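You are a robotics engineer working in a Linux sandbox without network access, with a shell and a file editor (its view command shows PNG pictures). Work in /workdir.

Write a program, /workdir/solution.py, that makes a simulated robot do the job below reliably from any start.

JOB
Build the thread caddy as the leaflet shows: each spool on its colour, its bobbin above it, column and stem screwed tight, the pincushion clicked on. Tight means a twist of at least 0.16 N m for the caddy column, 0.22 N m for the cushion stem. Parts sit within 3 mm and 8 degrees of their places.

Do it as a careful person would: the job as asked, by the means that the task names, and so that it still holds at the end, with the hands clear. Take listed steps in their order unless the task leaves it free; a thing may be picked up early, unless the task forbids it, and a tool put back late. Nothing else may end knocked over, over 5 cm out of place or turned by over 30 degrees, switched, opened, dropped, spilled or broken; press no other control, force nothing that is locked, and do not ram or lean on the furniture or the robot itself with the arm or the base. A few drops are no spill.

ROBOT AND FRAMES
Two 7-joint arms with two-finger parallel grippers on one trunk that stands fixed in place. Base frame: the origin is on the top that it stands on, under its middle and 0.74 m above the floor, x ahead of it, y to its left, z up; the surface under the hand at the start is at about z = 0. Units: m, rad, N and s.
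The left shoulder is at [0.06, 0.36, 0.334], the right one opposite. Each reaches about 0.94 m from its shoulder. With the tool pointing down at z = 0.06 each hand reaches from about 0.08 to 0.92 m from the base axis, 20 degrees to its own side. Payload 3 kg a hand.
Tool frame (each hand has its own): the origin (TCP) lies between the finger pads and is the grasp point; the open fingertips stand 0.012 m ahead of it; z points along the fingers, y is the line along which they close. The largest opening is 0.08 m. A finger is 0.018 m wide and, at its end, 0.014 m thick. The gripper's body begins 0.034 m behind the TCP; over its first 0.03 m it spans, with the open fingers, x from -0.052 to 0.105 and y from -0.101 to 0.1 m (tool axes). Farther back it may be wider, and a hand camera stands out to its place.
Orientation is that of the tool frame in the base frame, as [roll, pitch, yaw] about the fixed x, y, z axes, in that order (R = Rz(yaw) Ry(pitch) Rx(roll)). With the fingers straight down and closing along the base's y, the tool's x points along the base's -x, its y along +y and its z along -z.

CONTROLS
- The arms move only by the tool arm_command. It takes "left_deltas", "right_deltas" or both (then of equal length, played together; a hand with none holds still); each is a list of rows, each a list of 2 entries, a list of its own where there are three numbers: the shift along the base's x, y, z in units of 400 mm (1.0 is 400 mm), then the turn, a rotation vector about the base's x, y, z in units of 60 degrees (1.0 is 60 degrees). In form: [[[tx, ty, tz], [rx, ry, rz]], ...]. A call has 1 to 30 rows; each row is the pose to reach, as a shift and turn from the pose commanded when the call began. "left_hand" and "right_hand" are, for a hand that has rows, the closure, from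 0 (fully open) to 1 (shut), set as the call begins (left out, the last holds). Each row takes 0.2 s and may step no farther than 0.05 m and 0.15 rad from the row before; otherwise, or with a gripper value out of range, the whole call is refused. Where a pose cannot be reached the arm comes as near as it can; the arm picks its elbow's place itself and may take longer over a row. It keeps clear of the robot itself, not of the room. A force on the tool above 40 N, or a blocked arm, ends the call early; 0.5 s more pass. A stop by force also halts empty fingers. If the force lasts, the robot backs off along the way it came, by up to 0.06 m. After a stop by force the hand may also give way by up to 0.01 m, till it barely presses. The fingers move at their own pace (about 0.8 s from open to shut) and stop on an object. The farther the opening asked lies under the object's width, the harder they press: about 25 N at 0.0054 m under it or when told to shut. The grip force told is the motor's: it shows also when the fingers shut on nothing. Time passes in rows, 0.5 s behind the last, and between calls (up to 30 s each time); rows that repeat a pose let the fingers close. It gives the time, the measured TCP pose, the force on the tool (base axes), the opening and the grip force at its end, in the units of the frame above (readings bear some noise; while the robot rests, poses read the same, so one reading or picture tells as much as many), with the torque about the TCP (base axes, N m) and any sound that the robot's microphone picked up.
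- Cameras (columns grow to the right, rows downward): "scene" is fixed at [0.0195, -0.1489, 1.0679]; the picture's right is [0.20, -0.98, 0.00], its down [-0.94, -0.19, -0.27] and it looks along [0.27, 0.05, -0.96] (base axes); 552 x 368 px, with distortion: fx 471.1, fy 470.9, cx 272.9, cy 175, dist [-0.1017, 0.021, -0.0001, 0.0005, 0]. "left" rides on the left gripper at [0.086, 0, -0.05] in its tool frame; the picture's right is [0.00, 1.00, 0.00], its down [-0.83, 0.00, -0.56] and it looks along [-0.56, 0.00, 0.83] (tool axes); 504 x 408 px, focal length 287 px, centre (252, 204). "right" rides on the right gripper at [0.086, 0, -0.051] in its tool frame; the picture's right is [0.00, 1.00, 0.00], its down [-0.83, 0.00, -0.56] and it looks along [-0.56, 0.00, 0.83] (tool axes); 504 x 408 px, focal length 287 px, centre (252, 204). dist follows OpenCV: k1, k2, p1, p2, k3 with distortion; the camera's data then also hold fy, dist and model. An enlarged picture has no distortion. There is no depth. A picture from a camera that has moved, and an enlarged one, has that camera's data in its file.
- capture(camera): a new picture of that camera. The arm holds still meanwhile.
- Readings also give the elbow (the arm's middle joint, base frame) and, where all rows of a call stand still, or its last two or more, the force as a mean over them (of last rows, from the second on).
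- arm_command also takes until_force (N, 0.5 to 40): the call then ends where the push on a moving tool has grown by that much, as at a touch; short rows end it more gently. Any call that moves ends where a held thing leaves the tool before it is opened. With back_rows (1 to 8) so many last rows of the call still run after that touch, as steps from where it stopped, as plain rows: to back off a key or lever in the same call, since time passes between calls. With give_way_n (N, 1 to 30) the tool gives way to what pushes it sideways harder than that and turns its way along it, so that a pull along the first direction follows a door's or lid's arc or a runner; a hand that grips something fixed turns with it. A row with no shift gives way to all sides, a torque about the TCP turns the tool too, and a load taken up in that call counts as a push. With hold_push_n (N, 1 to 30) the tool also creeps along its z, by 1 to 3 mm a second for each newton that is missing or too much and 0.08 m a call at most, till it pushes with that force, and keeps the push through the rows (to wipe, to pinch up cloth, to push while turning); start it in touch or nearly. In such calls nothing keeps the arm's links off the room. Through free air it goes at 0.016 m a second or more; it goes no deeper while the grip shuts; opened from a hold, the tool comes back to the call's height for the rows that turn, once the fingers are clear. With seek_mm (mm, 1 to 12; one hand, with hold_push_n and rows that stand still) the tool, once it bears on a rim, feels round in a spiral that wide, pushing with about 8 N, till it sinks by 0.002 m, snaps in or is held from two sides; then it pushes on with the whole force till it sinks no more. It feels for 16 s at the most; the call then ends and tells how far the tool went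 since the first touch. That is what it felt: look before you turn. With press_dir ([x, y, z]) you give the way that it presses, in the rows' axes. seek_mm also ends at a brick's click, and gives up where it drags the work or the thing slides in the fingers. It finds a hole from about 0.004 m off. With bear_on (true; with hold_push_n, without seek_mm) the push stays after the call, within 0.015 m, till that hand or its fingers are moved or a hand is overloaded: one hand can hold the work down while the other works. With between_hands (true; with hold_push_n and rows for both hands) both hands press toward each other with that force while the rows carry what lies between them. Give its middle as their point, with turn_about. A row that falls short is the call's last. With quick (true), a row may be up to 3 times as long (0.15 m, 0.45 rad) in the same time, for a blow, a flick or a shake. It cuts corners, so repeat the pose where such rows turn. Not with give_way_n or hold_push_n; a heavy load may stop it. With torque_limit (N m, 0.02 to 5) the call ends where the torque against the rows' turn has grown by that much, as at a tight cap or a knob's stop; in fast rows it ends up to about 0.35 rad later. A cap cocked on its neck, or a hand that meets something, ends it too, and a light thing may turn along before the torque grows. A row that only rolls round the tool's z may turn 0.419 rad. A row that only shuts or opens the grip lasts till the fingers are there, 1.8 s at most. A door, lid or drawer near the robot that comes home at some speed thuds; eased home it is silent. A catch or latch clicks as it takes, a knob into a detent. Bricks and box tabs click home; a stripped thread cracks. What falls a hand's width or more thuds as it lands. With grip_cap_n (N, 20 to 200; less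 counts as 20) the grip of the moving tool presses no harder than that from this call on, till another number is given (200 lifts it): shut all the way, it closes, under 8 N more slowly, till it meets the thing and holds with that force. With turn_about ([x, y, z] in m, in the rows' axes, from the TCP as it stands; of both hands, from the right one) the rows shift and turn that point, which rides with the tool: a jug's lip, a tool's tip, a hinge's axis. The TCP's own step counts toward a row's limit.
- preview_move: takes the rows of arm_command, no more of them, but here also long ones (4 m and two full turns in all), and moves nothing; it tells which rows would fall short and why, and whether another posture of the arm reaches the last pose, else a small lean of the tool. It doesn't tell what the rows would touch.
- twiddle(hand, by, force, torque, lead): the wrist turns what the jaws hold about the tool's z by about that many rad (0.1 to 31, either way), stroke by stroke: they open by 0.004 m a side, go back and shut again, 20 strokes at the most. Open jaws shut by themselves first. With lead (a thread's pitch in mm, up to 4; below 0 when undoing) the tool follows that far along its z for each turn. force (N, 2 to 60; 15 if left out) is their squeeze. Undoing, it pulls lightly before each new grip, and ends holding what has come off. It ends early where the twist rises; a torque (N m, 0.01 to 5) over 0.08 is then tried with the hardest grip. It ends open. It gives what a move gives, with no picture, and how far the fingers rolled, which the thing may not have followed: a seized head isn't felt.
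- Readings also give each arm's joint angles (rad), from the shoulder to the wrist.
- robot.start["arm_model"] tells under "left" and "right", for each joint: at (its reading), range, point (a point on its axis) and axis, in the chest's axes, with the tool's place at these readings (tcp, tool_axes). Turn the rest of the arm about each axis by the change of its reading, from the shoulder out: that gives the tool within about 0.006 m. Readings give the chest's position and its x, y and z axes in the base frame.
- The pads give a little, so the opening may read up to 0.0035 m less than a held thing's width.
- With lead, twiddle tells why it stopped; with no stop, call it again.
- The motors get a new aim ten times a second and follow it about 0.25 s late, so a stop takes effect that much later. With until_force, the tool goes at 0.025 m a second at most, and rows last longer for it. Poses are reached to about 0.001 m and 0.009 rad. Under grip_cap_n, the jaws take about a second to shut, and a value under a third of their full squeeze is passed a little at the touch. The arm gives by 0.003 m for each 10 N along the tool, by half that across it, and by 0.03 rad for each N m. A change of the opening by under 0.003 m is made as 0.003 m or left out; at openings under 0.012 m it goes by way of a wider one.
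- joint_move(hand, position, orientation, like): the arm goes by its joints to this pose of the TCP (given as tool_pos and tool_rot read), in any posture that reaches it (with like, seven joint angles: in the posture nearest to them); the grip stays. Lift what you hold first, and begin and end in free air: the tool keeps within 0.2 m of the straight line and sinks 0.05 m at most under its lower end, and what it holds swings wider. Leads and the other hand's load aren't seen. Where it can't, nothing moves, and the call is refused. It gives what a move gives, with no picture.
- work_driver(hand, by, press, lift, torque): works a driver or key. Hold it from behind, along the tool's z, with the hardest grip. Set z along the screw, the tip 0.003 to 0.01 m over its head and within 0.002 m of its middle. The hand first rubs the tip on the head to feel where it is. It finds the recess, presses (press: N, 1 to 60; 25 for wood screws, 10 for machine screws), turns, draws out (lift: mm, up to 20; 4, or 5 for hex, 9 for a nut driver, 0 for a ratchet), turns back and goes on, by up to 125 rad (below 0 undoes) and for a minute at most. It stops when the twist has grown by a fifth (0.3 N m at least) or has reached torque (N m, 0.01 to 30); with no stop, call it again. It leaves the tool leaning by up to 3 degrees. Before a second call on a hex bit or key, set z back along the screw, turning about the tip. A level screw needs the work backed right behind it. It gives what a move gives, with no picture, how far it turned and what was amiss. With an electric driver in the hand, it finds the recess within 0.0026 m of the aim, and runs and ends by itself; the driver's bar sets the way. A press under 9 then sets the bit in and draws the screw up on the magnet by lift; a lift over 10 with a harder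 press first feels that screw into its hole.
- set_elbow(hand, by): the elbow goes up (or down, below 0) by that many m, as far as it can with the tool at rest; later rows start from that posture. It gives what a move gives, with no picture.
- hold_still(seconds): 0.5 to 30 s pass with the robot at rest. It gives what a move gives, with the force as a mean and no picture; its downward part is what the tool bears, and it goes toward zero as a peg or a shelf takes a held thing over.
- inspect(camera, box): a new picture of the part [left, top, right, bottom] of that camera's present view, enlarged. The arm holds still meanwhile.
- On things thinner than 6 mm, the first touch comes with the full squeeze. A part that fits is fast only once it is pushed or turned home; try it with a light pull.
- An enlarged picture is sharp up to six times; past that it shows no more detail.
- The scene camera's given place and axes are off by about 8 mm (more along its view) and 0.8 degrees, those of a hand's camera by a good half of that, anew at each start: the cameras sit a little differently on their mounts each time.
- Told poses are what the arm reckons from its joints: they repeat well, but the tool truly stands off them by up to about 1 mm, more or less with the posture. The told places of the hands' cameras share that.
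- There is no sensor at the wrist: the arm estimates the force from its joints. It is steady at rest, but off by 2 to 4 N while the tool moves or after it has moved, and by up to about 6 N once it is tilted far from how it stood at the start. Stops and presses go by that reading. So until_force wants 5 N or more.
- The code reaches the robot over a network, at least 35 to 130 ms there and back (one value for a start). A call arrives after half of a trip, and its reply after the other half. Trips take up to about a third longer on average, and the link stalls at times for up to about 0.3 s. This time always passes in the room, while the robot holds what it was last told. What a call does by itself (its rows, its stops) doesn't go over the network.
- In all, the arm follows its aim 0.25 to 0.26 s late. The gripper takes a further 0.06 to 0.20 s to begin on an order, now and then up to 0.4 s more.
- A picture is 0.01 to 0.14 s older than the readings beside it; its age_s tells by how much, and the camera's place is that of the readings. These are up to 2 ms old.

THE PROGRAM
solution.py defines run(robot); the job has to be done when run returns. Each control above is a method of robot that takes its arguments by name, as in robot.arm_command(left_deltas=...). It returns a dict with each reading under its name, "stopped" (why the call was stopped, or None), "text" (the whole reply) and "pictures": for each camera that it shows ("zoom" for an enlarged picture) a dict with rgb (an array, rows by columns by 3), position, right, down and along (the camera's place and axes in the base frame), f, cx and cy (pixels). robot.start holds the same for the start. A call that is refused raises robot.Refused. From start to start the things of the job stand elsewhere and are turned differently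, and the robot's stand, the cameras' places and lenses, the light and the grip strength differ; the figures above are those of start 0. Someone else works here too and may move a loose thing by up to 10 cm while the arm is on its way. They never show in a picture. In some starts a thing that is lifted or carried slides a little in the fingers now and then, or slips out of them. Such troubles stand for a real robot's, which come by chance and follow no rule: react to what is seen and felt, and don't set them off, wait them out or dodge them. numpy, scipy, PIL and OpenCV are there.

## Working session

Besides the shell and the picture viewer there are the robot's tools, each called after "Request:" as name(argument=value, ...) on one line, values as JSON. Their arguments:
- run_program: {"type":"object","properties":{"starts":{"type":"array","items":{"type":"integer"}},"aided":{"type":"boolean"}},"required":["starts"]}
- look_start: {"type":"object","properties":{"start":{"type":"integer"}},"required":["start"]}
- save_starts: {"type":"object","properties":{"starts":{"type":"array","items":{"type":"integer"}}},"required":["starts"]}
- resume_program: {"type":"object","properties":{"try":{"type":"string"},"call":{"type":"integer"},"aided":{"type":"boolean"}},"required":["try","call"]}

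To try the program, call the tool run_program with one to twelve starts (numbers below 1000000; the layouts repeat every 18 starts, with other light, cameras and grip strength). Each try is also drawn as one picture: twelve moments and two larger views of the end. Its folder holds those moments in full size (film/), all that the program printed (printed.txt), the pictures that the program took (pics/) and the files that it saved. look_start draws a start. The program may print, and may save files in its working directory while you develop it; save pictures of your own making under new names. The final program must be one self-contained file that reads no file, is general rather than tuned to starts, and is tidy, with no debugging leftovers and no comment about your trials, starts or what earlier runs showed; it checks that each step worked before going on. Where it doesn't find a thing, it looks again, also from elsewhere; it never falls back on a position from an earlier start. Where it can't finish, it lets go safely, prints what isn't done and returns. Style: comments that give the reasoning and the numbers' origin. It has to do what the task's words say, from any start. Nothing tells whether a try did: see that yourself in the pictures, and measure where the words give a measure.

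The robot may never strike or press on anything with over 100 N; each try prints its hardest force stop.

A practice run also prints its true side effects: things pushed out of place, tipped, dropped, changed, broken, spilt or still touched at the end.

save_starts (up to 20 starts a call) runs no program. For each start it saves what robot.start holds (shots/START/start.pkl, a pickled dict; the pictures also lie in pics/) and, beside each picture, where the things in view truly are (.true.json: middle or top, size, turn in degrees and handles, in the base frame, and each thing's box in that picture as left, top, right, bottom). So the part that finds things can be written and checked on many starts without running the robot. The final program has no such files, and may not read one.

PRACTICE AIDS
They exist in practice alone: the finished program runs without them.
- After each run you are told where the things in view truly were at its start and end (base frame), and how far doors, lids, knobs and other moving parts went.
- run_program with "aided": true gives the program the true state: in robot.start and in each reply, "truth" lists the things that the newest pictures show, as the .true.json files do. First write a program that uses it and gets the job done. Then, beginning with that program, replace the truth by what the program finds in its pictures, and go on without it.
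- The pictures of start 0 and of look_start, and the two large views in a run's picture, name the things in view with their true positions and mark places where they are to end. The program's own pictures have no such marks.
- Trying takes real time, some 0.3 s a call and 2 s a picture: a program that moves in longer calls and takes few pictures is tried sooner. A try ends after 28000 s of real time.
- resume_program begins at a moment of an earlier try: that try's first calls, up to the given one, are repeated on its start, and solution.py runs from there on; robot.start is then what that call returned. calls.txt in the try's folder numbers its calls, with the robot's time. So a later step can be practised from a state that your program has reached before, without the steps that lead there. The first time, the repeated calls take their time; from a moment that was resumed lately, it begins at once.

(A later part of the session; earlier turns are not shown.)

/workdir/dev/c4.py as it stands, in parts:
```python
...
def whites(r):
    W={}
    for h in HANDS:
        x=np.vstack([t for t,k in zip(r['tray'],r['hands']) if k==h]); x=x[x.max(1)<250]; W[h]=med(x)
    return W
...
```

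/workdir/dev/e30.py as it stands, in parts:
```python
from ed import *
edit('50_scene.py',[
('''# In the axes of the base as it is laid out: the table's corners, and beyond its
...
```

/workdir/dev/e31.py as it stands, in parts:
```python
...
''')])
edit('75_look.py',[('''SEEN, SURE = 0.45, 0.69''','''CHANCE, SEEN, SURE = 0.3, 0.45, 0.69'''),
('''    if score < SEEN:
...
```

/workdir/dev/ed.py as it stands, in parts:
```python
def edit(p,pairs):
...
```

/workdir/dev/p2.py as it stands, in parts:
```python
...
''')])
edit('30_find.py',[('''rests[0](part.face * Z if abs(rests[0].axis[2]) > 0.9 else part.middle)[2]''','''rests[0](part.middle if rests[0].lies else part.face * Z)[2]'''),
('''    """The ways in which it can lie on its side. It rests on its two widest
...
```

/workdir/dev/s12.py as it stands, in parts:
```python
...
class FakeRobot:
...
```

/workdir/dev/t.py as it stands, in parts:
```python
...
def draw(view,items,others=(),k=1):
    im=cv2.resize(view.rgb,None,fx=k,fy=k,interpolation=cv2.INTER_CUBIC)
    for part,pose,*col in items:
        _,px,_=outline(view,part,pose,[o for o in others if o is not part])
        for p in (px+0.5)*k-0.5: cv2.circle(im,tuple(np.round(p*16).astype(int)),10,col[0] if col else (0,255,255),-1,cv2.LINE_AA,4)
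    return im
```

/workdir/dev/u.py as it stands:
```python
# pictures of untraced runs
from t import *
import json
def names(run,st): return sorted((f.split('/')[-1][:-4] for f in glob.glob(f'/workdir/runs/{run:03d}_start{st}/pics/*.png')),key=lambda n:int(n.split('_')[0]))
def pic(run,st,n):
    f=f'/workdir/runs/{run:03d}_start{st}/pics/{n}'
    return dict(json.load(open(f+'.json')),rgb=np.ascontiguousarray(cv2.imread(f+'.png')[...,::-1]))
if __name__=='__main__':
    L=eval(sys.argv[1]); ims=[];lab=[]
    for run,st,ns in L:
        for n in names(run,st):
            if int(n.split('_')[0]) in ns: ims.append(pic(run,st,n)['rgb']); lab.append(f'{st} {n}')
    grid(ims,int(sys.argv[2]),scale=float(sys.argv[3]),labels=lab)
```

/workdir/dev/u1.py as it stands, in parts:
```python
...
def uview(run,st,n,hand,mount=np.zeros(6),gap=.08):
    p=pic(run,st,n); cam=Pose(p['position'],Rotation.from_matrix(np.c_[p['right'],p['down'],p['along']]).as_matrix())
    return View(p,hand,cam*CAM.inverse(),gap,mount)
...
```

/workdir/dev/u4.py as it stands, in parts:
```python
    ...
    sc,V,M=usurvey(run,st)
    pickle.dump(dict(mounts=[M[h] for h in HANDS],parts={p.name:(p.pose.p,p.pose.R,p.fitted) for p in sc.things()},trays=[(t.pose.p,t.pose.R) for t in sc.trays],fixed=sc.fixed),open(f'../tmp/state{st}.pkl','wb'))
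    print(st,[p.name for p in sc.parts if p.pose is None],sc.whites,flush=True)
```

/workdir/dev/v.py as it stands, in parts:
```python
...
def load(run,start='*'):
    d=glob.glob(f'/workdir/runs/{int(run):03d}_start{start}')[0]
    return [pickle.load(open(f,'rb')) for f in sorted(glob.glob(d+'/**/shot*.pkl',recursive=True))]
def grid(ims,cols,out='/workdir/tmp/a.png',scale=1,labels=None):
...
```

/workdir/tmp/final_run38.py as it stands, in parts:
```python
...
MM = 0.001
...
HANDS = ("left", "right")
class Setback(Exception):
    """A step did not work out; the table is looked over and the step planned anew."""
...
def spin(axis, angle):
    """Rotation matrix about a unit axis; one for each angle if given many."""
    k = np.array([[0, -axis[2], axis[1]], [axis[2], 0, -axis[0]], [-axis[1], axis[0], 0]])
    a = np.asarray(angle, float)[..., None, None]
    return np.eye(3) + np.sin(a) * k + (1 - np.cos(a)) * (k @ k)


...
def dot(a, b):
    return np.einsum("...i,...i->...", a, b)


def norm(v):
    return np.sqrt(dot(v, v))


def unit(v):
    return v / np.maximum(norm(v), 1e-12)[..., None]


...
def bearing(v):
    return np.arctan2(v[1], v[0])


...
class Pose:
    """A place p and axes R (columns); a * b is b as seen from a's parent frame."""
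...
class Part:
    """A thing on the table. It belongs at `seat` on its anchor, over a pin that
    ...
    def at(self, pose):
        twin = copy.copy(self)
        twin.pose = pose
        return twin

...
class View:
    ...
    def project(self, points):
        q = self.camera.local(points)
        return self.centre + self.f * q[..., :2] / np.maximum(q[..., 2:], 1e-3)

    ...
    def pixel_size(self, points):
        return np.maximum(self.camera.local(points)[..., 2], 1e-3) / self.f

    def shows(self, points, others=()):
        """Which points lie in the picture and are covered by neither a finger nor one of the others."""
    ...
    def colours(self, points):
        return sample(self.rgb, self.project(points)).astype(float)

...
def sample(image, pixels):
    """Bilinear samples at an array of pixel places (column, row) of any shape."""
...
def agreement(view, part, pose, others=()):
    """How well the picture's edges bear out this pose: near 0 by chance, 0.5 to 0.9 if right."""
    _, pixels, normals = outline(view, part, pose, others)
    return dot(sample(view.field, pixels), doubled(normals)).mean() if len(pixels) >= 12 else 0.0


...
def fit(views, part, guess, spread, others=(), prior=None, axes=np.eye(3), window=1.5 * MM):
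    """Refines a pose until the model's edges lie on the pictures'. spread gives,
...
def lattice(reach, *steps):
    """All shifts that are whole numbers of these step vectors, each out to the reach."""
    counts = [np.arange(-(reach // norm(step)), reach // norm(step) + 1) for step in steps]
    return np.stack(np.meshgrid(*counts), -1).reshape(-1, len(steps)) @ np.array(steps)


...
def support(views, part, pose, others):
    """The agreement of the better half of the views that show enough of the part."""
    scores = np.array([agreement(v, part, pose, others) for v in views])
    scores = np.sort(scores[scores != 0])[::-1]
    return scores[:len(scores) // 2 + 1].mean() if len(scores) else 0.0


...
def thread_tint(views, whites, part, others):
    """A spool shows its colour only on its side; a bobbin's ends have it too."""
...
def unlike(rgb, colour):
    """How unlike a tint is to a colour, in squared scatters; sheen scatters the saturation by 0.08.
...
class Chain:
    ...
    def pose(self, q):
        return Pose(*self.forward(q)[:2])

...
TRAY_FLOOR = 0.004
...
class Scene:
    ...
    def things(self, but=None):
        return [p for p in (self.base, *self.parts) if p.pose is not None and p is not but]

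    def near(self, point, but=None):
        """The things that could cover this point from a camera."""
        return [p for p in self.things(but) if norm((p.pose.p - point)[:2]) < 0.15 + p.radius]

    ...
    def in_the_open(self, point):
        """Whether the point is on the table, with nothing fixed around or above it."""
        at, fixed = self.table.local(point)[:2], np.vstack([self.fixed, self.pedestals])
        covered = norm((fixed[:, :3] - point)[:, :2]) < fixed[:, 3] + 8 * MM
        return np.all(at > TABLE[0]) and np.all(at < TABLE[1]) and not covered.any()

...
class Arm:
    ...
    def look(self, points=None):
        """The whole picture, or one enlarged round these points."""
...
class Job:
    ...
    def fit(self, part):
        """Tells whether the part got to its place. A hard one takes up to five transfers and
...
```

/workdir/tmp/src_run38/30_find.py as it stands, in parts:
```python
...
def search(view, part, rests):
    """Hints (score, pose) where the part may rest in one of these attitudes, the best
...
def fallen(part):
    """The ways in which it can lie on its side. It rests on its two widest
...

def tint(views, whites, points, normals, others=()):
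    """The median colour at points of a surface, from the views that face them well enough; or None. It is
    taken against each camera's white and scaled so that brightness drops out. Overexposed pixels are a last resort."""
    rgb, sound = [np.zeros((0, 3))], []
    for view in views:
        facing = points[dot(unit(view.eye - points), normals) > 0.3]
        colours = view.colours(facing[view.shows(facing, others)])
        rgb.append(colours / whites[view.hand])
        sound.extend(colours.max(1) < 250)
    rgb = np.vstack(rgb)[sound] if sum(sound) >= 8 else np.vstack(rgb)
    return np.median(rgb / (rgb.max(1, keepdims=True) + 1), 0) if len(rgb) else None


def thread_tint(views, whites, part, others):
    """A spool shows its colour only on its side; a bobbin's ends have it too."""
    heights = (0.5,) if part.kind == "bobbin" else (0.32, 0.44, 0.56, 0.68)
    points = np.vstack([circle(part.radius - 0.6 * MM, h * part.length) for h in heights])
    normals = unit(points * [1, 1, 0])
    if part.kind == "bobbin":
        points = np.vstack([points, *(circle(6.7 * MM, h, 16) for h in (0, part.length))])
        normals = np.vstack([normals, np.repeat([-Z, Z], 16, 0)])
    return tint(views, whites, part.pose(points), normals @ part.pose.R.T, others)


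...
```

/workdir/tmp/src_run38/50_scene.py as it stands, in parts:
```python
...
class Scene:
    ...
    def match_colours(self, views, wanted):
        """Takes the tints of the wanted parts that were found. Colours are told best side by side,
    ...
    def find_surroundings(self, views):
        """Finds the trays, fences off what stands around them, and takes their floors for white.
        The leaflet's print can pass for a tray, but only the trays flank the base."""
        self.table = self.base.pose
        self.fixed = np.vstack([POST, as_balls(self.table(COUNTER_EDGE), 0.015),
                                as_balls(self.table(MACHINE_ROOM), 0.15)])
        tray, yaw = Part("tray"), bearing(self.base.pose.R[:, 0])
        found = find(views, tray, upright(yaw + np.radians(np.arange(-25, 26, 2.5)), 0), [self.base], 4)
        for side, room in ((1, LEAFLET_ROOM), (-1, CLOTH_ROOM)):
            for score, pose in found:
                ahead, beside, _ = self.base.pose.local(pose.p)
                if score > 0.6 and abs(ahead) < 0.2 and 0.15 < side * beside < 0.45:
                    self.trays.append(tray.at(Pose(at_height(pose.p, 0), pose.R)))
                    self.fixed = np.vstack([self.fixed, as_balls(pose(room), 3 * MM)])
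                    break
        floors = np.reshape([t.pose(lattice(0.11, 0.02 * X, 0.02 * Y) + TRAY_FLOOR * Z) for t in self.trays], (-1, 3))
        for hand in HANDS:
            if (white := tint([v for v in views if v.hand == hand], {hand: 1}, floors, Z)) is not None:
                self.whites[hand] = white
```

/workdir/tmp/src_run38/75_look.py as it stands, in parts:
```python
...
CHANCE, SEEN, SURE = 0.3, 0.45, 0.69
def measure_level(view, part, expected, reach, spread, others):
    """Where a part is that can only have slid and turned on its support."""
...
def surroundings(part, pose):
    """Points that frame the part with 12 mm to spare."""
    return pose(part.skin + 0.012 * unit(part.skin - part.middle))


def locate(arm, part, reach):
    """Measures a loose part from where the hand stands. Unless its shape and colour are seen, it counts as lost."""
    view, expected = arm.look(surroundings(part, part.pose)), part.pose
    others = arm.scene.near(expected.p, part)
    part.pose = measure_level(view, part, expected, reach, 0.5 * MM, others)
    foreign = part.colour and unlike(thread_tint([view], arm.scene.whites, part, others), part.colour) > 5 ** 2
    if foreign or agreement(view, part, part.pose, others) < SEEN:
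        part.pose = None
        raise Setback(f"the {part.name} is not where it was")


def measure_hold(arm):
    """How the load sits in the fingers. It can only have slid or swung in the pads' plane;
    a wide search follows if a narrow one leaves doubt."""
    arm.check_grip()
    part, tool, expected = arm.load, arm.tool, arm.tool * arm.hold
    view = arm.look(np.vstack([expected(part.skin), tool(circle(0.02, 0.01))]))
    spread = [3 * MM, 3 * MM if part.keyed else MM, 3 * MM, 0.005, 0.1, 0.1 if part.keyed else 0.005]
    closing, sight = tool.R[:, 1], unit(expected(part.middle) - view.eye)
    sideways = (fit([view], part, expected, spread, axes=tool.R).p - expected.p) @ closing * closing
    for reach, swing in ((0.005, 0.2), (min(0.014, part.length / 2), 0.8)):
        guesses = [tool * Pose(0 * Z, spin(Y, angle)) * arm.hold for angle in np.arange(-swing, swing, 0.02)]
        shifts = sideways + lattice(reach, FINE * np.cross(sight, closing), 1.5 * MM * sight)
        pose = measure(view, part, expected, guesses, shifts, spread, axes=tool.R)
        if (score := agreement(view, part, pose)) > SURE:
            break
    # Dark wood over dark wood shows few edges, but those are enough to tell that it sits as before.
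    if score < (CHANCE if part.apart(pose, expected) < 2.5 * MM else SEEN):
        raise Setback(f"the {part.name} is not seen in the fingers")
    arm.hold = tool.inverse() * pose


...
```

```bash
cd /workdir/dev; cat t.py | head -40; cat u2.py u3.py; cat c1.py | head -20; ls ../runs | tail -60 | tr '\n' ' '; ls ../shots | tr '\n' ' '; df -h /workdir | tail -1; python u.py "[(41,119,[1,2,3,4,5,6,7,8,9,10,11,12,13,14,15,16,17,18,19,20,21,22,23,24,25,26,643,685,718]),(41,123,[726,767,798])]" 5 0.7
```

```text
import glob,sys
exec(''.join(open(f).read() for f in sorted(glob.glob('/workdir/src/[0-8]*.py'))))
from v import *
np.set_printoptions(precision=2,suppress=True,linewidth=170)
CAL3={'right':np.r_[np.array([3,-2.1,7])*MM,np.radians([.64,-.28,-.1])],'left':np.r_[np.array([-2.9,.7,-2.1])*MM,np.radians([-.1,-.17,.35])]}
def mkview(s,mount=None):
    h=s['cam']; r=s['read']
    tool=Pose(r[h+'_tool_pos'],Rotation.from_euler('xyz',r[h+'_tool_rot']).as_matrix())
    return View(s,h,tool,r[h+'_finger_gap'],CAL3[h] if mount is None else mount)
def draw(view,items,others=(),k=1):
    im=cv2.resize(view.rgb,None,fx=k,fy=k,interpolation=cv2.INTER_CUBIC)
    for part,pose,*col in items:
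        _,px,_=outline(view,part,pose,[o for o in others if o is not part])
        for p in (px+0.5)*k-0.5: cv2.circle(im,tuple(np.round(p*16).astype(int)),10,col[0] if col else (0,255,255),-1,cv2.LINE_AA,4)
    return im
from u1 import *
sc,V,M=usurvey(41,123); part=next(p for p in sc.parts if p.name=='pink bobbin'); part.pose=Pose((.327,.44,.004))
for n in [n for n in names(41,123) if 'zoom' in n and int(n[:3])>560]:
    R=[]
    for hand in HANDS:
        v=uview(41,123,n,hand,M[hand],.03)
        if norm(v.project(part.pose.p)-v.size/2)>90: continue
        p=part.at(measure_level(v,part,part.pose,.01,.5*MM,[])); t=thread_tint([v],sc.whites,p,[])
        R.append((norm(p.pose.p-part.pose.p)*1000,hand,'agree %.2f'%agreement(v,part,p.pose),t,'sigma %.1f'%unlike(t,'pink')**.5,v.colours(p.pose(circle(.0067,.0117,1)))))
    if R: print(n,*min(R,key=lambda r:r[0]))
from u1 import *
sc,V,M=usurvey(41,116); col=sc.parts[0]; col.pose=None
pickle.dump((M,{p.name:(p.pose.p,p.pose.R) for p in sc.things()},[(t.pose.p,t.pose.R) for t in sc.trays],sc.fixed),open('../tmp/s116.pkl','wb'))
for n in [n for n in names(41,116) if 'zoom' not in n and 70<int(n[:3])<190]:
    h=n.split('_')[1]; v=uview(41,116,n,h,M[h],0); true=np.array([.486,.441,.043])
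    H=[(s,p) for s,p in search(v,col,fallen(col))]
    print(n,v.shows(true[None])[0],[(i,round(float(s),2),sc.in_the_open(p(col.middle))) for i,(s,p) in enumerate(H) if norm(v.project(p(col.middle))-v.project(true))*v.pixel_size(true)<.025],[round(float(s),2) for s,p in H[:4]])
# supports and tints of all candidates in the recorded surveys
from r1 import *
RUNS=[(int(d.split('/')[-1][:3]),int(d.split('start')[1])) for r in ('037',) for d in sorted(glob.glob(f'../runs/{r}_start*'))]
def setup(run,st):
    D=pickle.load(open(f'../runs/{run:03d}_start{st}/state.pkl','rb'))
    S=[load1(run,st,i) for i in range(8)]; sc=Scene(FakeRobot(st).start)
    V=[mkview(s,np.zeros(6)) for s in S]
    for v in V: v.set_mount(D['mounts'][HANDS.index(v.hand)])
    sc.base.pose=Pose(*D['parts']['base'][:2]); sc.find_surroundings(V); return sc,V,D
if __name__=='__main__':
  out={}
  for run,st in RUNS[int(sys.argv[1])::2]:
    try: sc,V,D=setup(run,st)
    except Exception as e: print(run,st,repr(e)); continue
    for p in sc.parts:
        if not p.colour: p.pose=Pose(*D['parts'][p.name][:2])
    for kind in('spool','bobbin'):
        wanted=[p for p in sc.parts if p.kind==kind]
        found=find(V,wanted[0],standing(wanted[0]),sc.things(),11,sc.in_the_open)
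        tw=[wanted[0].at(p) for s,p in found]
029_start67 029_start68 029_start69 029_start70 030_start59 031_start59 032_start59 033_start59 034_start59 035_start59 036_start72 036_start73 036_start74 036_start76 036_start78 036_start79 036_start80 036_start81 036_start82 036_start83 036_start88 036_start89 037_start75 037_start77 037_start80 037_start81 037_start84 037_start85 037_start86 037_start87 037_start90 037_start92 037_start94 037_start99 038_start100 038_start101 038_start102 038_start103 038_start104 038_start105 038_start106 038_start107 038_start108 038_start109 038_start110 038_start111 039_start102 040_start105 041_start112 041_start113 041_start114 041_start115 041_start116 041_start117 041_start118 041_start119 041_start120 041_start121 041_start122 041_start123 0 1 10 11 12 13 14 15 16 17 2 22 3 4 5 6 7 8 9 /dev/vda        252G   15G   68G  18% /
```

View /workdir/tmp/a.png

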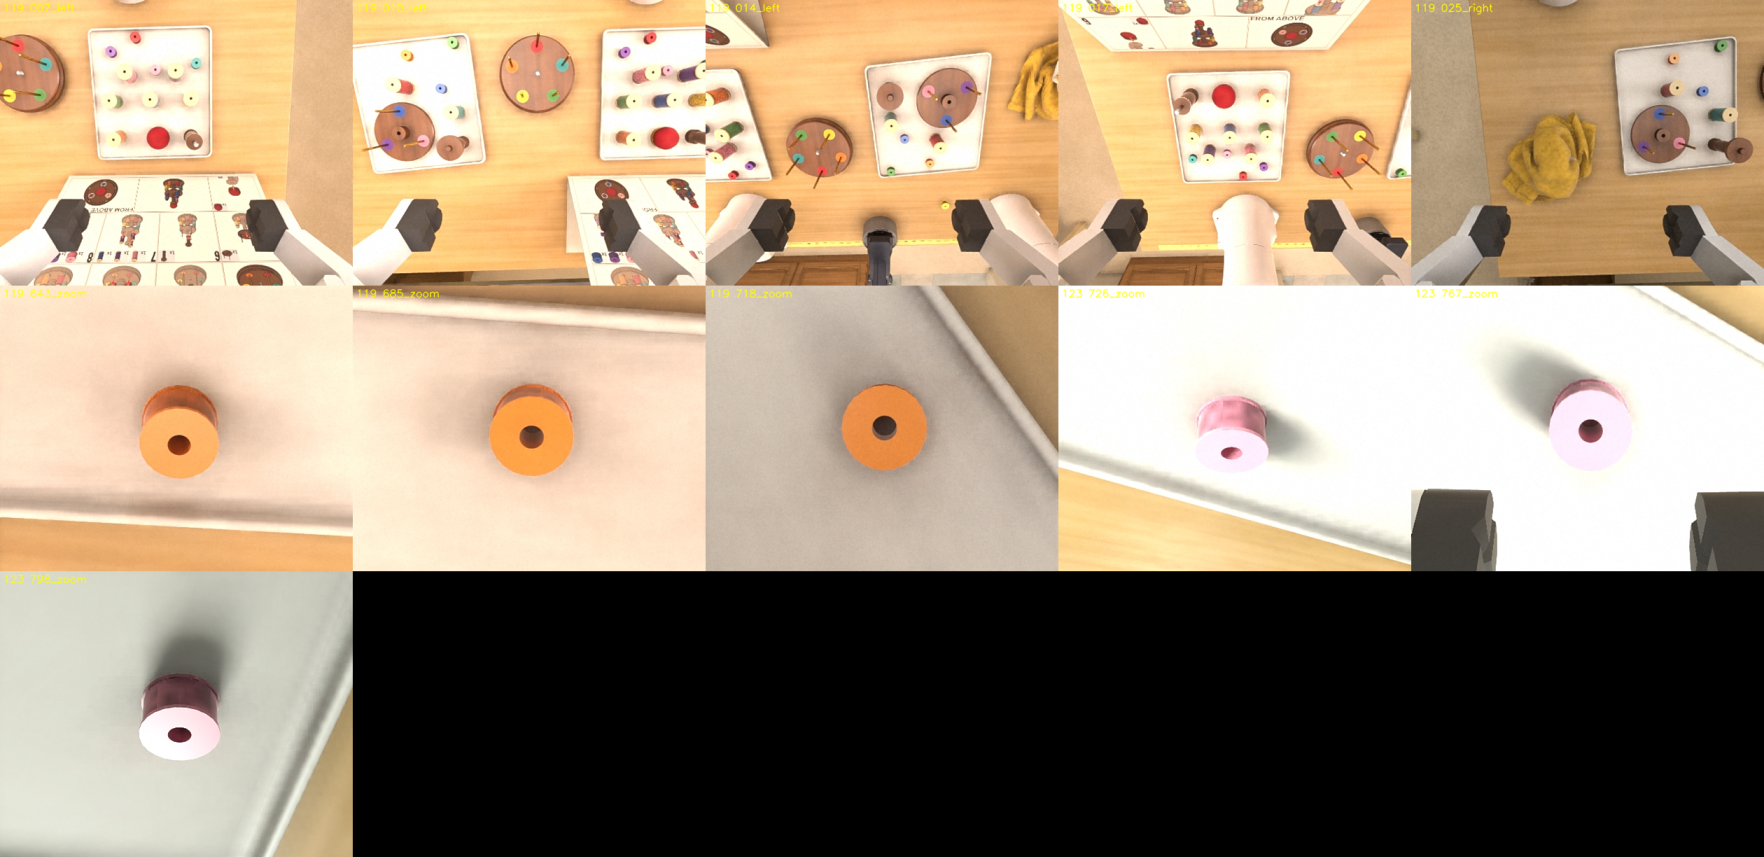

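```bash
cd /workdir/dev; cat > w1.py <<'E'
# ways of taking the white, judged by the scatter of the parts' tints
from u1 import *
def cached(run,st):
    D=pickle.load(open(f'../tmp/state{st}.pkl','rb')); N=[n for n in names(run,st) if not n.startswith('000')]
    V=[uview(run,st,n,n.split('_')[1],D['mounts'][HANDS.index(n.split('_')[1])]) for n in N[:8]]
    sc=Scene(FakeRobot(st%18).start)
    for p in [sc.base]+sc.parts:
        if p.name in D['parts']: p.pose=Pose(*D['parts'][p.name][:2])
    sc.trays=[Part('tray').at(Pose(*t)) for t in D['trays']]; sc.fixed=D['fixed']; sc.table=sc.base.pose
    return sc,V,dict(zip(HANDS,D['mounts']))
K=[(38,s) for s in range(100,112)]+[(41,s) for s in range(112,124)]
if __name__=='__main__':
  tot={}
  for run,st in K:
    sc,V,M=cached(run,st)
    floors=np.reshape([t.pose(lattice(0.11,0.01*X,0.01*Y)+TRAY_FLOOR*Z) for t in sc.trays],(-1,3))
    for h in HANDS:
        W=[v for v in V if v.hand==h]; rgb=np.vstack([v.colours(floors[v.shows(floors)]) for v in W])
        nm=lambda a:np.median(a/(a.max(1,keepdims=True)+1),0)
        sound=rgb.max(1)<250; bare=np.vstack([v.colours(floors[v.shows(floors,sc.things())]) for v in W])
        ws={'all':nm(rgb),'sound':nm(rgb[sound]),'bare':nm(bare[bare.max(1)<250])}
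        for k in (.7,.8): 
            m=sound&(rgb.min(1)>k*np.median(rgb.min(1))); ws[k]=nm(rgb[m])
        line=f'{st} {h:5} sound {sound.mean():.2f} n {m.sum():4}'
        for k,w in ws.items():
            s=[unlike(thread_tint(W,{h:w},p,sc.near(p.pose.p,p)),p.colour)**.5 for p in sc.things() if p.colour]
            tot.setdefault(k,[]).extend(s); line+=f' | {k} {w} {np.mean(s):.1f} {max(s):.1f}'
        if sound.mean()<.9: print(line)
  for k,s in tot.items(): print(k,np.mean(s),np.percentile(s,[90,99,100]))
E
OMP_NUM_THREADS=1 timeout 500 python w1.py
```

```text
100 right sound 0.73 n  820 | all [1.   0.95 0.87] 1.0 1.9 | sound [0.99 0.92 0.85] 1.0 2.0 | bare [1.   0.95 0.88] 1.0 1.9 | 0.7 [1.   0.95 0.88] 1.0 1.9 | 0.8 [1.   0.95 0.88] 1.0 1.9
101 left  sound 0.75 n 1068 | all [1.   0.94 0.9 ] 1.0 2.0 | sound [0.99 0.93 0.89] 1.0 1.9 | bare [1.   0.94 0.9 ] 1.0 2.0 | 0.7 [1.   0.94 0.9 ] 1.0 2.0 | 0.8 [1.   0.94 0.9 ] 1.0 2.0
102 right sound 0.85 n 1229 | all [1.   0.92 0.82] 1.1 2.2 | sound [1.   0.91 0.82] 1.1 2.2 | bare [1.   0.92 0.83] 1.1 2.3 | 0.7 [1.   0.92 0.83] 1.1 2.3 | 0.8 [1.   0.92 0.83] 1.1 2.3
104 right sound 0.89 n 1328 | all [0.99 0.97 0.89] 1.1 2.4 | sound [1.   0.96 0.88] 1.1 2.3 | bare [1.   0.97 0.9 ] 1.1 2.5 | 0.7 [1.   0.97 0.89] 1.1 2.5 | 0.8 [1.   0.97 0.9 ] 1.1 2.5
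110 left  sound 0.85 n 1436 | all [1.   0.94 0.91] 1.1 3.3 | sound [1.   0.94 0.91] 1.1 3.3 | bare [1.   0.94 0.92] 1.1 3.2 | 0.7 [1.   0.94 0.92] 1.1 3.2 | 0.8 [1.   0.94 0.92] 1.1 3.2
114 left  sound 0.56 n  648 | all [0.99 1.   0.98] 1.1 2.5 | sound [0.98 0.99 0.95] 1.1 2.7 | bare [0.97 1.   0.97] 1.1 2.5 | 0.7 [0.97 1.   0.97] 1.1 2.5 | 0.8 [0.97 1.   0.97] 1.1 2.5
119 left  sound 0.33 n  147 | all [1.   0.98 0.85] 2.1 4.3 | sound [0.99 0.71 0.58] 2.8 7.0 | bare [1.   0.86 0.76] 1.3 6.2 | 0.7 [1.   0.86 0.76] 1.3 6.1 | 0.8 [1.   0.87 0.76] 1.3 6.0
120 left  sound 0.89 n 1542 | all [1.   0.97 0.91] 1.0 2.3 | sound [1.   0.97 0.91] 1.0 2.3 | bare [1.   0.97 0.92] 1.0 2.3 | 0.7 [1.   0.97 0.92] 1.0 2.3 | 0.8 [1.   0.97 0.92] 1.0 2.3
120 right sound 0.87 n 1257 | all [1.   0.95 0.88] 1.2 2.1 | sound [1.   0.95 0.88] 1.2 2.0 | bare [1.   0.96 0.89] 1.2 2.2 | 0.7 [1.   0.96 0.89] 1.2 2.2 | 0.8 [1.   0.96 0.89] 1.2 2.2
122 left  sound 0.84 n 1401 | all [1.   0.94 0.87] 1.1 2.1 | sound [1.   0.94 0.87] 1.1 2.1 | bare [1.   0.94 0.87] 1.1 2.2 | 0.7 [1.   0.94 0.87] 1.1 2.2 | 0.8 [1.   0.94 0.87] 1.1 2.2
123 left  sound 0.51 n  475 | all [1.   0.99 0.94] 1.0 1.9 | sound [0.99 0.96 0.9 ] 1.0 1.8 | bare [1.   0.99 0.93] 1.0 1.8 | 0.7 [1.   0.98 0.93] 1.0 1.8 | 0.8 [1.   0.99 0.93] 1.0 1.8
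all 1.0202711637147375 [1.69 2.6  4.3 ]
sound 1.0367553394723754 [1.71 2.96 7.  ]
bare 0.9931359188073635 [1.63 2.47 6.17]
0.7 0.9950335529914263 [1.63 2.47 6.09]
0.8 0.9946516035907957 [1.63 2.48 6.02]
```

```bash
cd /workdir/dev; cat > e50.py <<'E'
from ed import edit
edit('30_find.py',[(('def tint(views','def thread_tint'),'''OVEREXPOSED = 250  # of 255


def typical(rgb):
    """The median of these colours, each scaled so that its brightness drops out; None if there are none."""
    return np.median(rgb / (rgb.max(1, keepdims=True) + 1), 0) if len(rgb) else None


def white_of(views, points):
    """How one camera sees a white surface. Points much darker than most are covered by something."""
    rgb = np.vstack([view.colours(points[view.shows(points)]) for view in views])
    bare = (rgb.max(1) < OVEREXPOSED) & (rgb.min(1) > 0.75 * np.median(np.r_[0, rgb.min(1)]))
    return typical(rgb[bare]) if bare.sum() >= 30 else np.ones(3)


def tint(views, whites, points, normals, others=(), sure=False):
    """The typical colour at points of a surface, against each camera's white, from the views that face them well
    enough. Overexposure turns orange to yellow and pink to lilac, so such pixels are a last resort, and never sure."""
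    rgb, sound = [np.zeros((0, 3))], []
    for view in views:
        facing = points[dot(unit(view.eye - points), normals) > 0.3]
        colours = view.colours(facing[view.shows(facing, others)])
        rgb.append(np.minimum(colours / whites[view.hand], np.where(colours.max(1) < OVEREXPOSED, np.inf, 255)[:, None]))
        sound.extend(colours.max(1) < OVEREXPOSED)
    rgb = np.vstack(rgb)
    return typical(rgb[sound]) if sum(sound) >= 8 else None if sure else typical(rgb)


'''),
('def thread_tint(views, whites, part, others):','def thread_tint(views, whites, part, others, sure=False):'),
('normals @ part.pose.R.T, others)','normals @ part.pose.R.T, others, sure)')])
edit('50_scene.py',[(('        floors = np.reshape','\n\n\n'),'''        floors = np.reshape([t.pose(lattice(0.11, 0.01 * X, 0.01 * Y) + TRAY_FLOOR * Z) for t in self.trays], (-1, 3))
        self.whites = {hand: white_of([v for v in views if v.hand == hand], floors) for hand in HANDS}''')])
E
python e50.py; tail -5 ../src/50_scene.py; cat > w2.py <<'E'
# naming under harsh exposure, from known poses
from w1 import *
import collections
C=collections.Counter()
for run,st in K:
    sc,V,M=cached(run,st); true={p:p.pose for p in sc.parts}
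    if st==123: true[next(p for p in sc.parts if p.name=='pink bobbin')]=Pose((.327,.44,.004))
    floors=np.reshape([t.pose(lattice(0.11,0.01*X,0.01*Y)+TRAY_FLOOR*Z) for t in sc.trays],(-1,3)); raw=[v.rgb for v in V]
    for gains in ((1,1),(1.25,1),(1,1.25),(1.25,1.25),(1.5,1.5)):
        for v,r in zip(V,raw): v.rgb=np.clip(r*float(gains[HANDS.index(v.hand)]),0,255).astype(np.uint8)
        sc.whites={h:white_of([v for v in V if v.hand==h],floors) for h in HANDS}
        for kind in ('spool','bobbin'):
            for p in true: p.pose=true[p]
            W=[p for p in sc.parts if p.kind==kind and p.pose]; sc.match_colours(V,W)
            wrong=[p.name for p in W if p.pose is not true[p]]
            c=np.array([[unlike(a.tint,b.colour) for b in W] for a in W]); d=np.diag(c); margin=(c+c.T-d-d[:,None]+np.eye(len(W))*99).min()
            unsure=[p.name for p in W if thread_tint(V,sc.whites,p,sc.near(p.pose.p,p),True) is None]
            C[gains,'unsure']+=len(unsure); C[gains,'wrong']+=len(wrong)
            if wrong or margin<15: print(st,gains,kind,'wrong',wrong,'margin %.0f'%margin,'unsure',unsure,*sc.whites.values())
print(C)
E
OMP_NUM_THREADS=1 timeout 500 python w2.py
```

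```text
                    break
        floors = np.reshape([t.pose(lattice(0.11, 0.01 * X, 0.01 * Y) + TRAY_FLOOR * Z) for t in self.trays], (-1, 3))
        self.whites = {hand: white_of([v for v in views if v.hand == hand], floors) for hand in HANDS}


119 (1.25, 1) spool wrong [] margin 8 unsure [] [1. 1. 1.] [1.   0.93 0.85]
119 (1.25, 1.25) spool wrong [] margin 8 unsure [] [1. 1. 1.] [1.   0.92 0.85]
119 (1.25, 1.25) bobbin wrong [] margin 14 unsure [] [1. 1. 1.] [1.   0.92 0.85]
119 (1.5, 1.5) bobbin wrong [] margin 13 unsure [] [1. 1. 1.] [1.   0.92 0.84]
Counter({((1.5, 1.5), 'unsure'): 1, ((1, 1), 'unsure'): 0, ((1, 1), 'wrong'): 0, ((1.25, 1), 'unsure'): 0, ((1.25, 1), 'wrong'): 0, ((1, 1.25), 'unsure'): 0, ((1, 1.25), 'wrong'): 0, ((1.25, 1.25), 'unsure'): 0, ((1.25, 1.25), 'wrong'): 0, ((1.5, 1.5), 'wrong'): 0})
```

```bash
cd /workdir/dev; cat > e51.py <<'E'
from ed import edit
edit('30_find.py',[('np.minimum(colours / whites[view.hand], np.where(colours.max(1) < OVEREXPOSED, np.inf, 255)[:, None])','colours / whites[view.hand]')])
edit('75_look.py',[(('def locate(','def measure_hold'),'''def locate(arm, part, reach):
    """Measures a loose part from where the hand stands; unless its shape is seen, it counts as lost.
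    If its colour looks wrong from so near, the loose ones of its kind are compared again."""
    scene, view = arm.scene, arm.look(surroundings(part, part.pose))
    others = scene.near(part.pose.p, part)
    part.pose = pose = measure_level(view, part, part.pose, reach, 0.5 * MM, others)
    if agreement(view, part, pose, others) < SEEN:
        part.pose = None
        raise Setback(f"the {part.name} is not where it was")
    if part.colour and unlike(thread_tint([view], scene.whites, part, others, sure=True), part.colour) > 5 ** 2:
        scene.match_colours([view], [part])
        if part.pose is not pose:
            raise Setback(f"another {part.kind} was taken for the {part.colour} one")


''')])
E
python e51.py; cat > w3.py <<'E'
from w1 import *
for st,name,L in ((119,'orange bobbin',((643,'left'),(685,'left'),(725,'left'),(718,'right'))),(123,'pink bobbin',((726,'left'),(767,'left'),(798,'right'),(807,'left')))):
  for n,hand in L:
    sc,V,M=cached(41,st); part=next(p for p in sc.parts if p.name==name)
    if st==123: part.pose=Pose((.327,.44,.004))
    floors=np.reshape([t.pose(lattice(0.11,0.01*X,0.01*Y)+TRAY_FLOOR*Z) for t in sc.trays],(-1,3)); sc.whites={h:white_of([v for v in V if v.hand==h],floors) for h in HANDS}
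    sc.match_colours(V,[p for p in sc.parts if p.kind=='bobbin'])
    v=uview(41,st,f'{n}_zoom',hand,M[hand],.03)
    class A: scene=sc; look=staticmethod(lambda pts:v)
    try: locate(A,part,.01); r='accepted'
    except Setback as e: r=e
    t=part.pose and thread_tint([v],sc.whites,part,[],True); print(st,n,hand,r,t,'%.1f'%unlike(t,part.colour)**.5)
sc,V,M=cached(41,116); col=sc.parts[0]; col.pose=None
for n in [n for n in names(41,116) if 'zoom' not in n and 70<int(n[:3])<190]:
    h=n.split('_')[1]; v=uview(41,116,n,h,M[h],0); true=np.array([.486,.441,.043])
    H=search(v,col,fallen(col))
    print(n,v.shows(true[None])[0],[(i,round(float(s),2),bool(sc.in_the_open(p(col.middle))),round(np.degrees(bearing(p.axis)))) for i,(s,p) in enumerate(H) if norm(v.project(p(col.middle))-v.project(true))*v.pixel_size(true)<.035],len(H))
E
OMP_NUM_THREADS=1 timeout 500 python w3.py; grep -h -i "left the tool\|slipped\|lost" ../runs/0{3,4}*/printed.txt | grep -v '^ \|^\[' | sort | uniq -c | sort -rn | head -20; python u.py "[(41,116,[78,80,88,101,135,164])]" 3 1.2
```

```text
119 643 left accepted None 0.0
119 685 left accepted None 0.0
119 725 left accepted None 0.0
119 718 right accepted [1.   0.64 0.34] 1.3
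123 726 left accepted None 0.0
123 767 left accepted None 0.0
123 798 right accepted None 0.0
123 807 left accepted None 0.0
078_left True [(36, 0.29, True, 0), (41, 0.28, False, 80), (42, 0.28, False, -90)] 60
080_left True [(22, 0.35, False, -160), (24, 0.35, True, 10), (29, 0.33, True, -170), (57, 0.29, False, -160)] 60
084_left False [] 60
088_left True [(14, 0.35, True, -160), (17, 0.34, False, 80), (51, 0.27, False, 80)] 60
095_right False [] 60
097_right False [] 60
101_right True [(50, 0.31, False, 80), (54, 0.3, True, 10)] 60
104_right False [] 60
129_left False [] 50
131_left False [] 8
135_left True [] 40
142_right False [] 59
145_right False [] 20
149_right False [] 19
152_right False [] 59
164_left True [] 40
166_left False [(22, 0.26, False, 100), (30, 0.24, False, 10), (34, 0.24, True, 180), (37, 0.23, False, 90)] 46
168_left True [(1, 0.39, False, 10), (17, 0.3, False, 90), (27, 0.27, False, 150)] 53
176_right False [] 7
179_right False [] 18
183_right False [] 11
      2 teal spool: the right arm was stopped: stopped in row 4 (right hand): the held thing left the tool; the commanded pose is now the measured one
      2 column: the left arm was stopped: stopped in row 4 (left hand): the held thing left the tool; the commanded pose is now the measured one
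      1 yellow spool: the right arm was stopped: stopped in row 4 (right hand): the held thing left the tool; the commanded pose is now the measured one
      1 staging the right arm was stopped: stopped in row 4 (right hand): the held thing left the tool; the commanded pose is now the measured one
      1 red spool: the left arm was stopped: stopped in row 4 (left hand): the held thing left the tool; the commanded pose is now the measured one
      1 purple spool: the right arm was stopped: stopped in row 4 (right hand): the held thing left the tool; the commanded pose is now the measured one
      1 purple spool: the left arm was stopped: stopped in row 4 (left hand): the held thing left the tool; the commanded pose is now the measured one
      1 pink spool: the right arm was stopped: stopped (right hand): the held thing left the tool; the commanded pose is now the measured one
      1 orange spool: the right arm was stopped: stopped in row 4 (right hand): the held thing left the tool; the commanded pose is now the measured one
```

View /workdir/tmp/a.png

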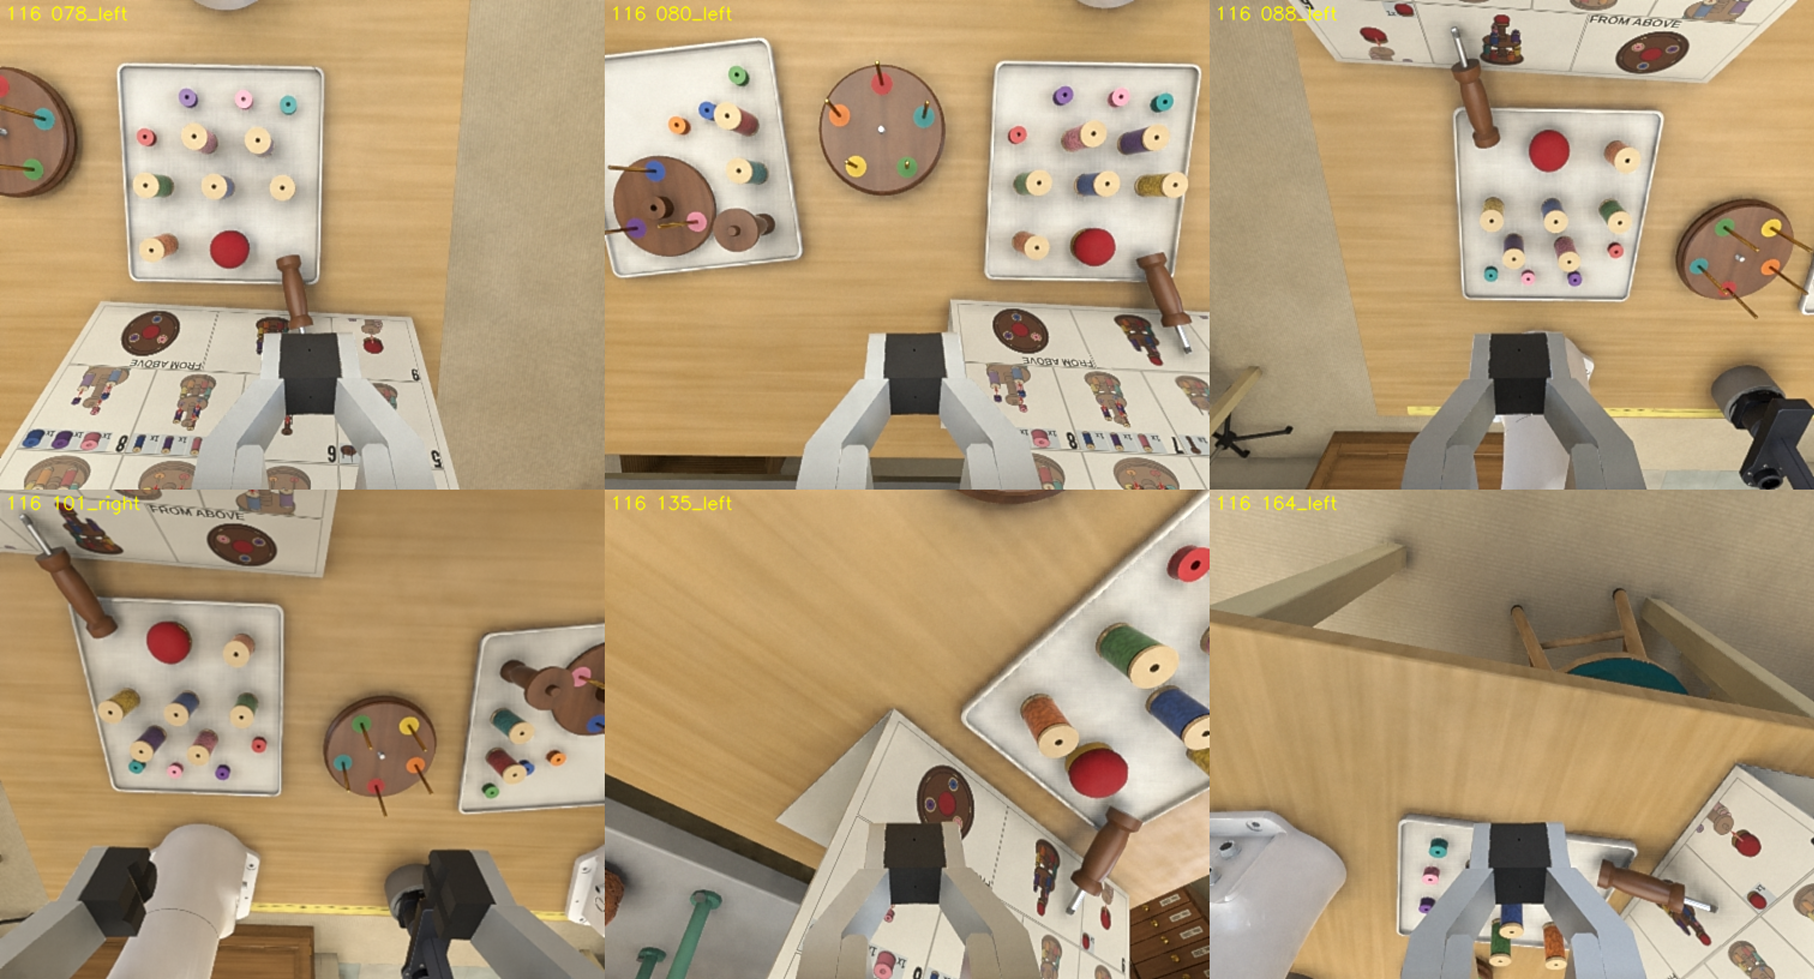

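```bash
cd /workdir/dev; cat > l1.py <<'E'
from w1 import *
import time
def leaning(views, part, places, others, possible, n=3):
    def darkness(points):
        return sum(sample(shade, view.project(points)) * view.shows(points) for view, shade in zip(views, shades))
    shades = []
    for view in views:
        grey = view.log[..., 1].copy()
        for other in others:
            hull = cv2.convexHull(view.project(other.pose(other.skin)).astype(np.int32))
            cv2.fillConvexPoly(grey, hull, float(np.median(grey)))
        shades.append(np.minimum(cv2.GaussianBlur(grey, (0, 0), 16) - cv2.GaussianBlur(grey, (0, 0), 4), CAP))
    ends = np.array(list(itertools.islice(filter(possible, places[np.argsort(-darkness(places))]), 150)))
    axes = np.array([spin(Z, yaw) @ spin(Y, lean) for yaw in np.radians(np.arange(0,360,7.5)) for lean in np.radians(np.arange(30, 91, 7.5))])
    wood = part.face
    score = darkness(ends[:, None, None] + axes[:, None, :, 2] * np.linspace(0, wood - 0.016, 6)[:, None]).mean(-1)
    out = []
    for i in np.argsort(-score.max(1)):
        pose = Pose(ends[i], axes[score[i].argmax()]) * Pose(-0.008 * Z)
        if all(norm(pose(wood/2*Z) - p(wood/2*Z)) > 0.04 for _,p in out): out.append((score[i].max(),pose))
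    found=[]
    for s,pose in out[:n]:
        showing = [v for v in views if v.shows(pose(part.middle)[None])[0]]
        near = [o for o in others if norm(o.pose.p - pose.p) < 0.2]
        for p in (pose, pose * Pose(wood * Z, spin(X, np.pi))):
            q = fit(showing, part, p, [5 * MM] * 3 + [0.15] * 3, near, window=5 * MM)
            found.append((support(showing, part, q, near), q, s, p))
    return found
CAP=.5
def places(sc):
    return sc.table(lattice(0.7, 4*MM*X, 4*MM*Y)+0.02*Z)
if __name__=='__main__':
    sc,V,M=cached(41,116); col=sc.parts[0]; col.pose=None
    N=[n for n in names(41,116) if 'zoom' not in n and 70<int(n[:3])<190]
    for ns in (N[:8],N[8:15],N[15:]):
        V=[uview(41,116,n,n.split('_')[1],M[n.split('_')[1]],0 if 'left' in n else .08) for n in ns]
        t=time.time(); F=leaning(V,col,places(sc),sc.things(),sc.in_the_open); print('time',time.time()-t)
        for s,q,d,p in F: print('%.2f dark %.2f'%(s,d),p.p*1000,p.axis,'->',q.p*1000,q.axis)
        if ns==N[:8]:
            s,q,d,p=max(F,key=lambda f:f[0]); grid([draw(v,[(col,q)],k=2) for v in V if v.shows(q.p[None])[0]],2,scale=.9)
E
OMP_NUM_THREADS=1 timeout 500 python l1.py
```

```text
time 2.3441386222839355
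0.16 dark 1.09 [ 722.46 -201.16   14.58] [-0.61  0.35  0.71] -> [ 722.74 -201.79   13.48] [-0.61  0.36  0.7 ]
0.15 dark 1.09 [ 668.57 -170.05   76.81] [ 0.61 -0.35 -0.71] -> [ 667.04 -169.29   77.2 ] [ 0.63 -0.36 -0.69]
0.28 dark 1.07 [430.99 422.41  20.24] [0.92 0.38 0.  ] -> [430.65 422.97  18.1 ] [0.93 0.37 0.02]
0.19 dark 1.07 [512.29 456.08  20.24] [-0.92 -0.38 -0.  ] -> [511.9  455.57  23.11] [-0.93 -0.38 -0.02]
0.18 dark 1.03 [ 719.52 -118.36   20.24] [-0. -1.  0.] -> [ 718.72 -118.25   19.3 ] [ 0.02 -1.   -0.01]
0.20 dark 1.03 [ 719.52 -206.36   20.24] [ 0.  1. -0.] -> [ 718.85 -206.2    20.15] [-0.    1.    0.01]
time 2.0925073623657227
0.01 dark 0.84 [729.15 131.45  16.24] [-0.84 -0.22  0.5 ] -> [728.95 130.96  17.96] [-0.84 -0.22  0.49]
-0.04 dark 0.84 [655.54 111.72  60.24] [ 0.84  0.22 -0.5 ] -> [650.93 112.58  63.02] [ 0.84  0.22 -0.5 ]
0.05 dark 0.79 [725.13 197.56  20.24] [-0.13 -0.99  0.  ] -> [722.96 197.47  20.83] [-0.13 -0.99 -0.  ]
0.10 dark 0.79 [713.65 110.32  20.24] [ 0.13  0.99 -0.  ] -> [715.04 110.65  17.93] [0.16 0.99 0.01]
0.07 dark 0.78 [716.29  41.79  20.24] [0. 1. 0.] -> [717.91  41.91  20.73] [-0.04  1.   -0.01]
0.04 dark 0.78 [716.29 129.79  20.24] [ 0. -1. -0.] -> [709.38 130.39  22.59] [ 0.05 -1.   -0.03]
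time 1.7815651893615723
0.07 dark 0.68 [-152.14 -167.77   20.24] [0.79 0.61 0.  ] -> [-151.95 -167.73   21.25] [ 0.79  0.61 -0.02]
0.06 dark 0.68 [ -82.33 -114.2    20.24] [-0.79 -0.61 -0.  ] -> [ -82.79 -113.44   19.26] [-0.79 -0.61  0.02]
0.08 dark 0.66 [-114.77 -145.5    19.19] [0.7  0.7  0.13] -> [-115.84 -144.95   19.76] [0.72 0.69 0.12]
0.07 dark 0.66 [-53.07 -83.8   30.68] [-0.7  -0.7  -0.13] -> [-53.02 -83.63  30.36] [-0.7  -0.7  -0.13]
0.05 dark 0.59 [-116.17 -324.63   18.17] [0.77 0.59 0.26] -> [-114.83 -322.95   18.01] [0.77 0.58 0.26]
0.11 dark 0.59 [ -48.74 -272.89   40.94] [-0.77 -0.59 -0.26] -> [ -47.6  -270.36   40.69] [-0.77 -0.58 -0.26]
```

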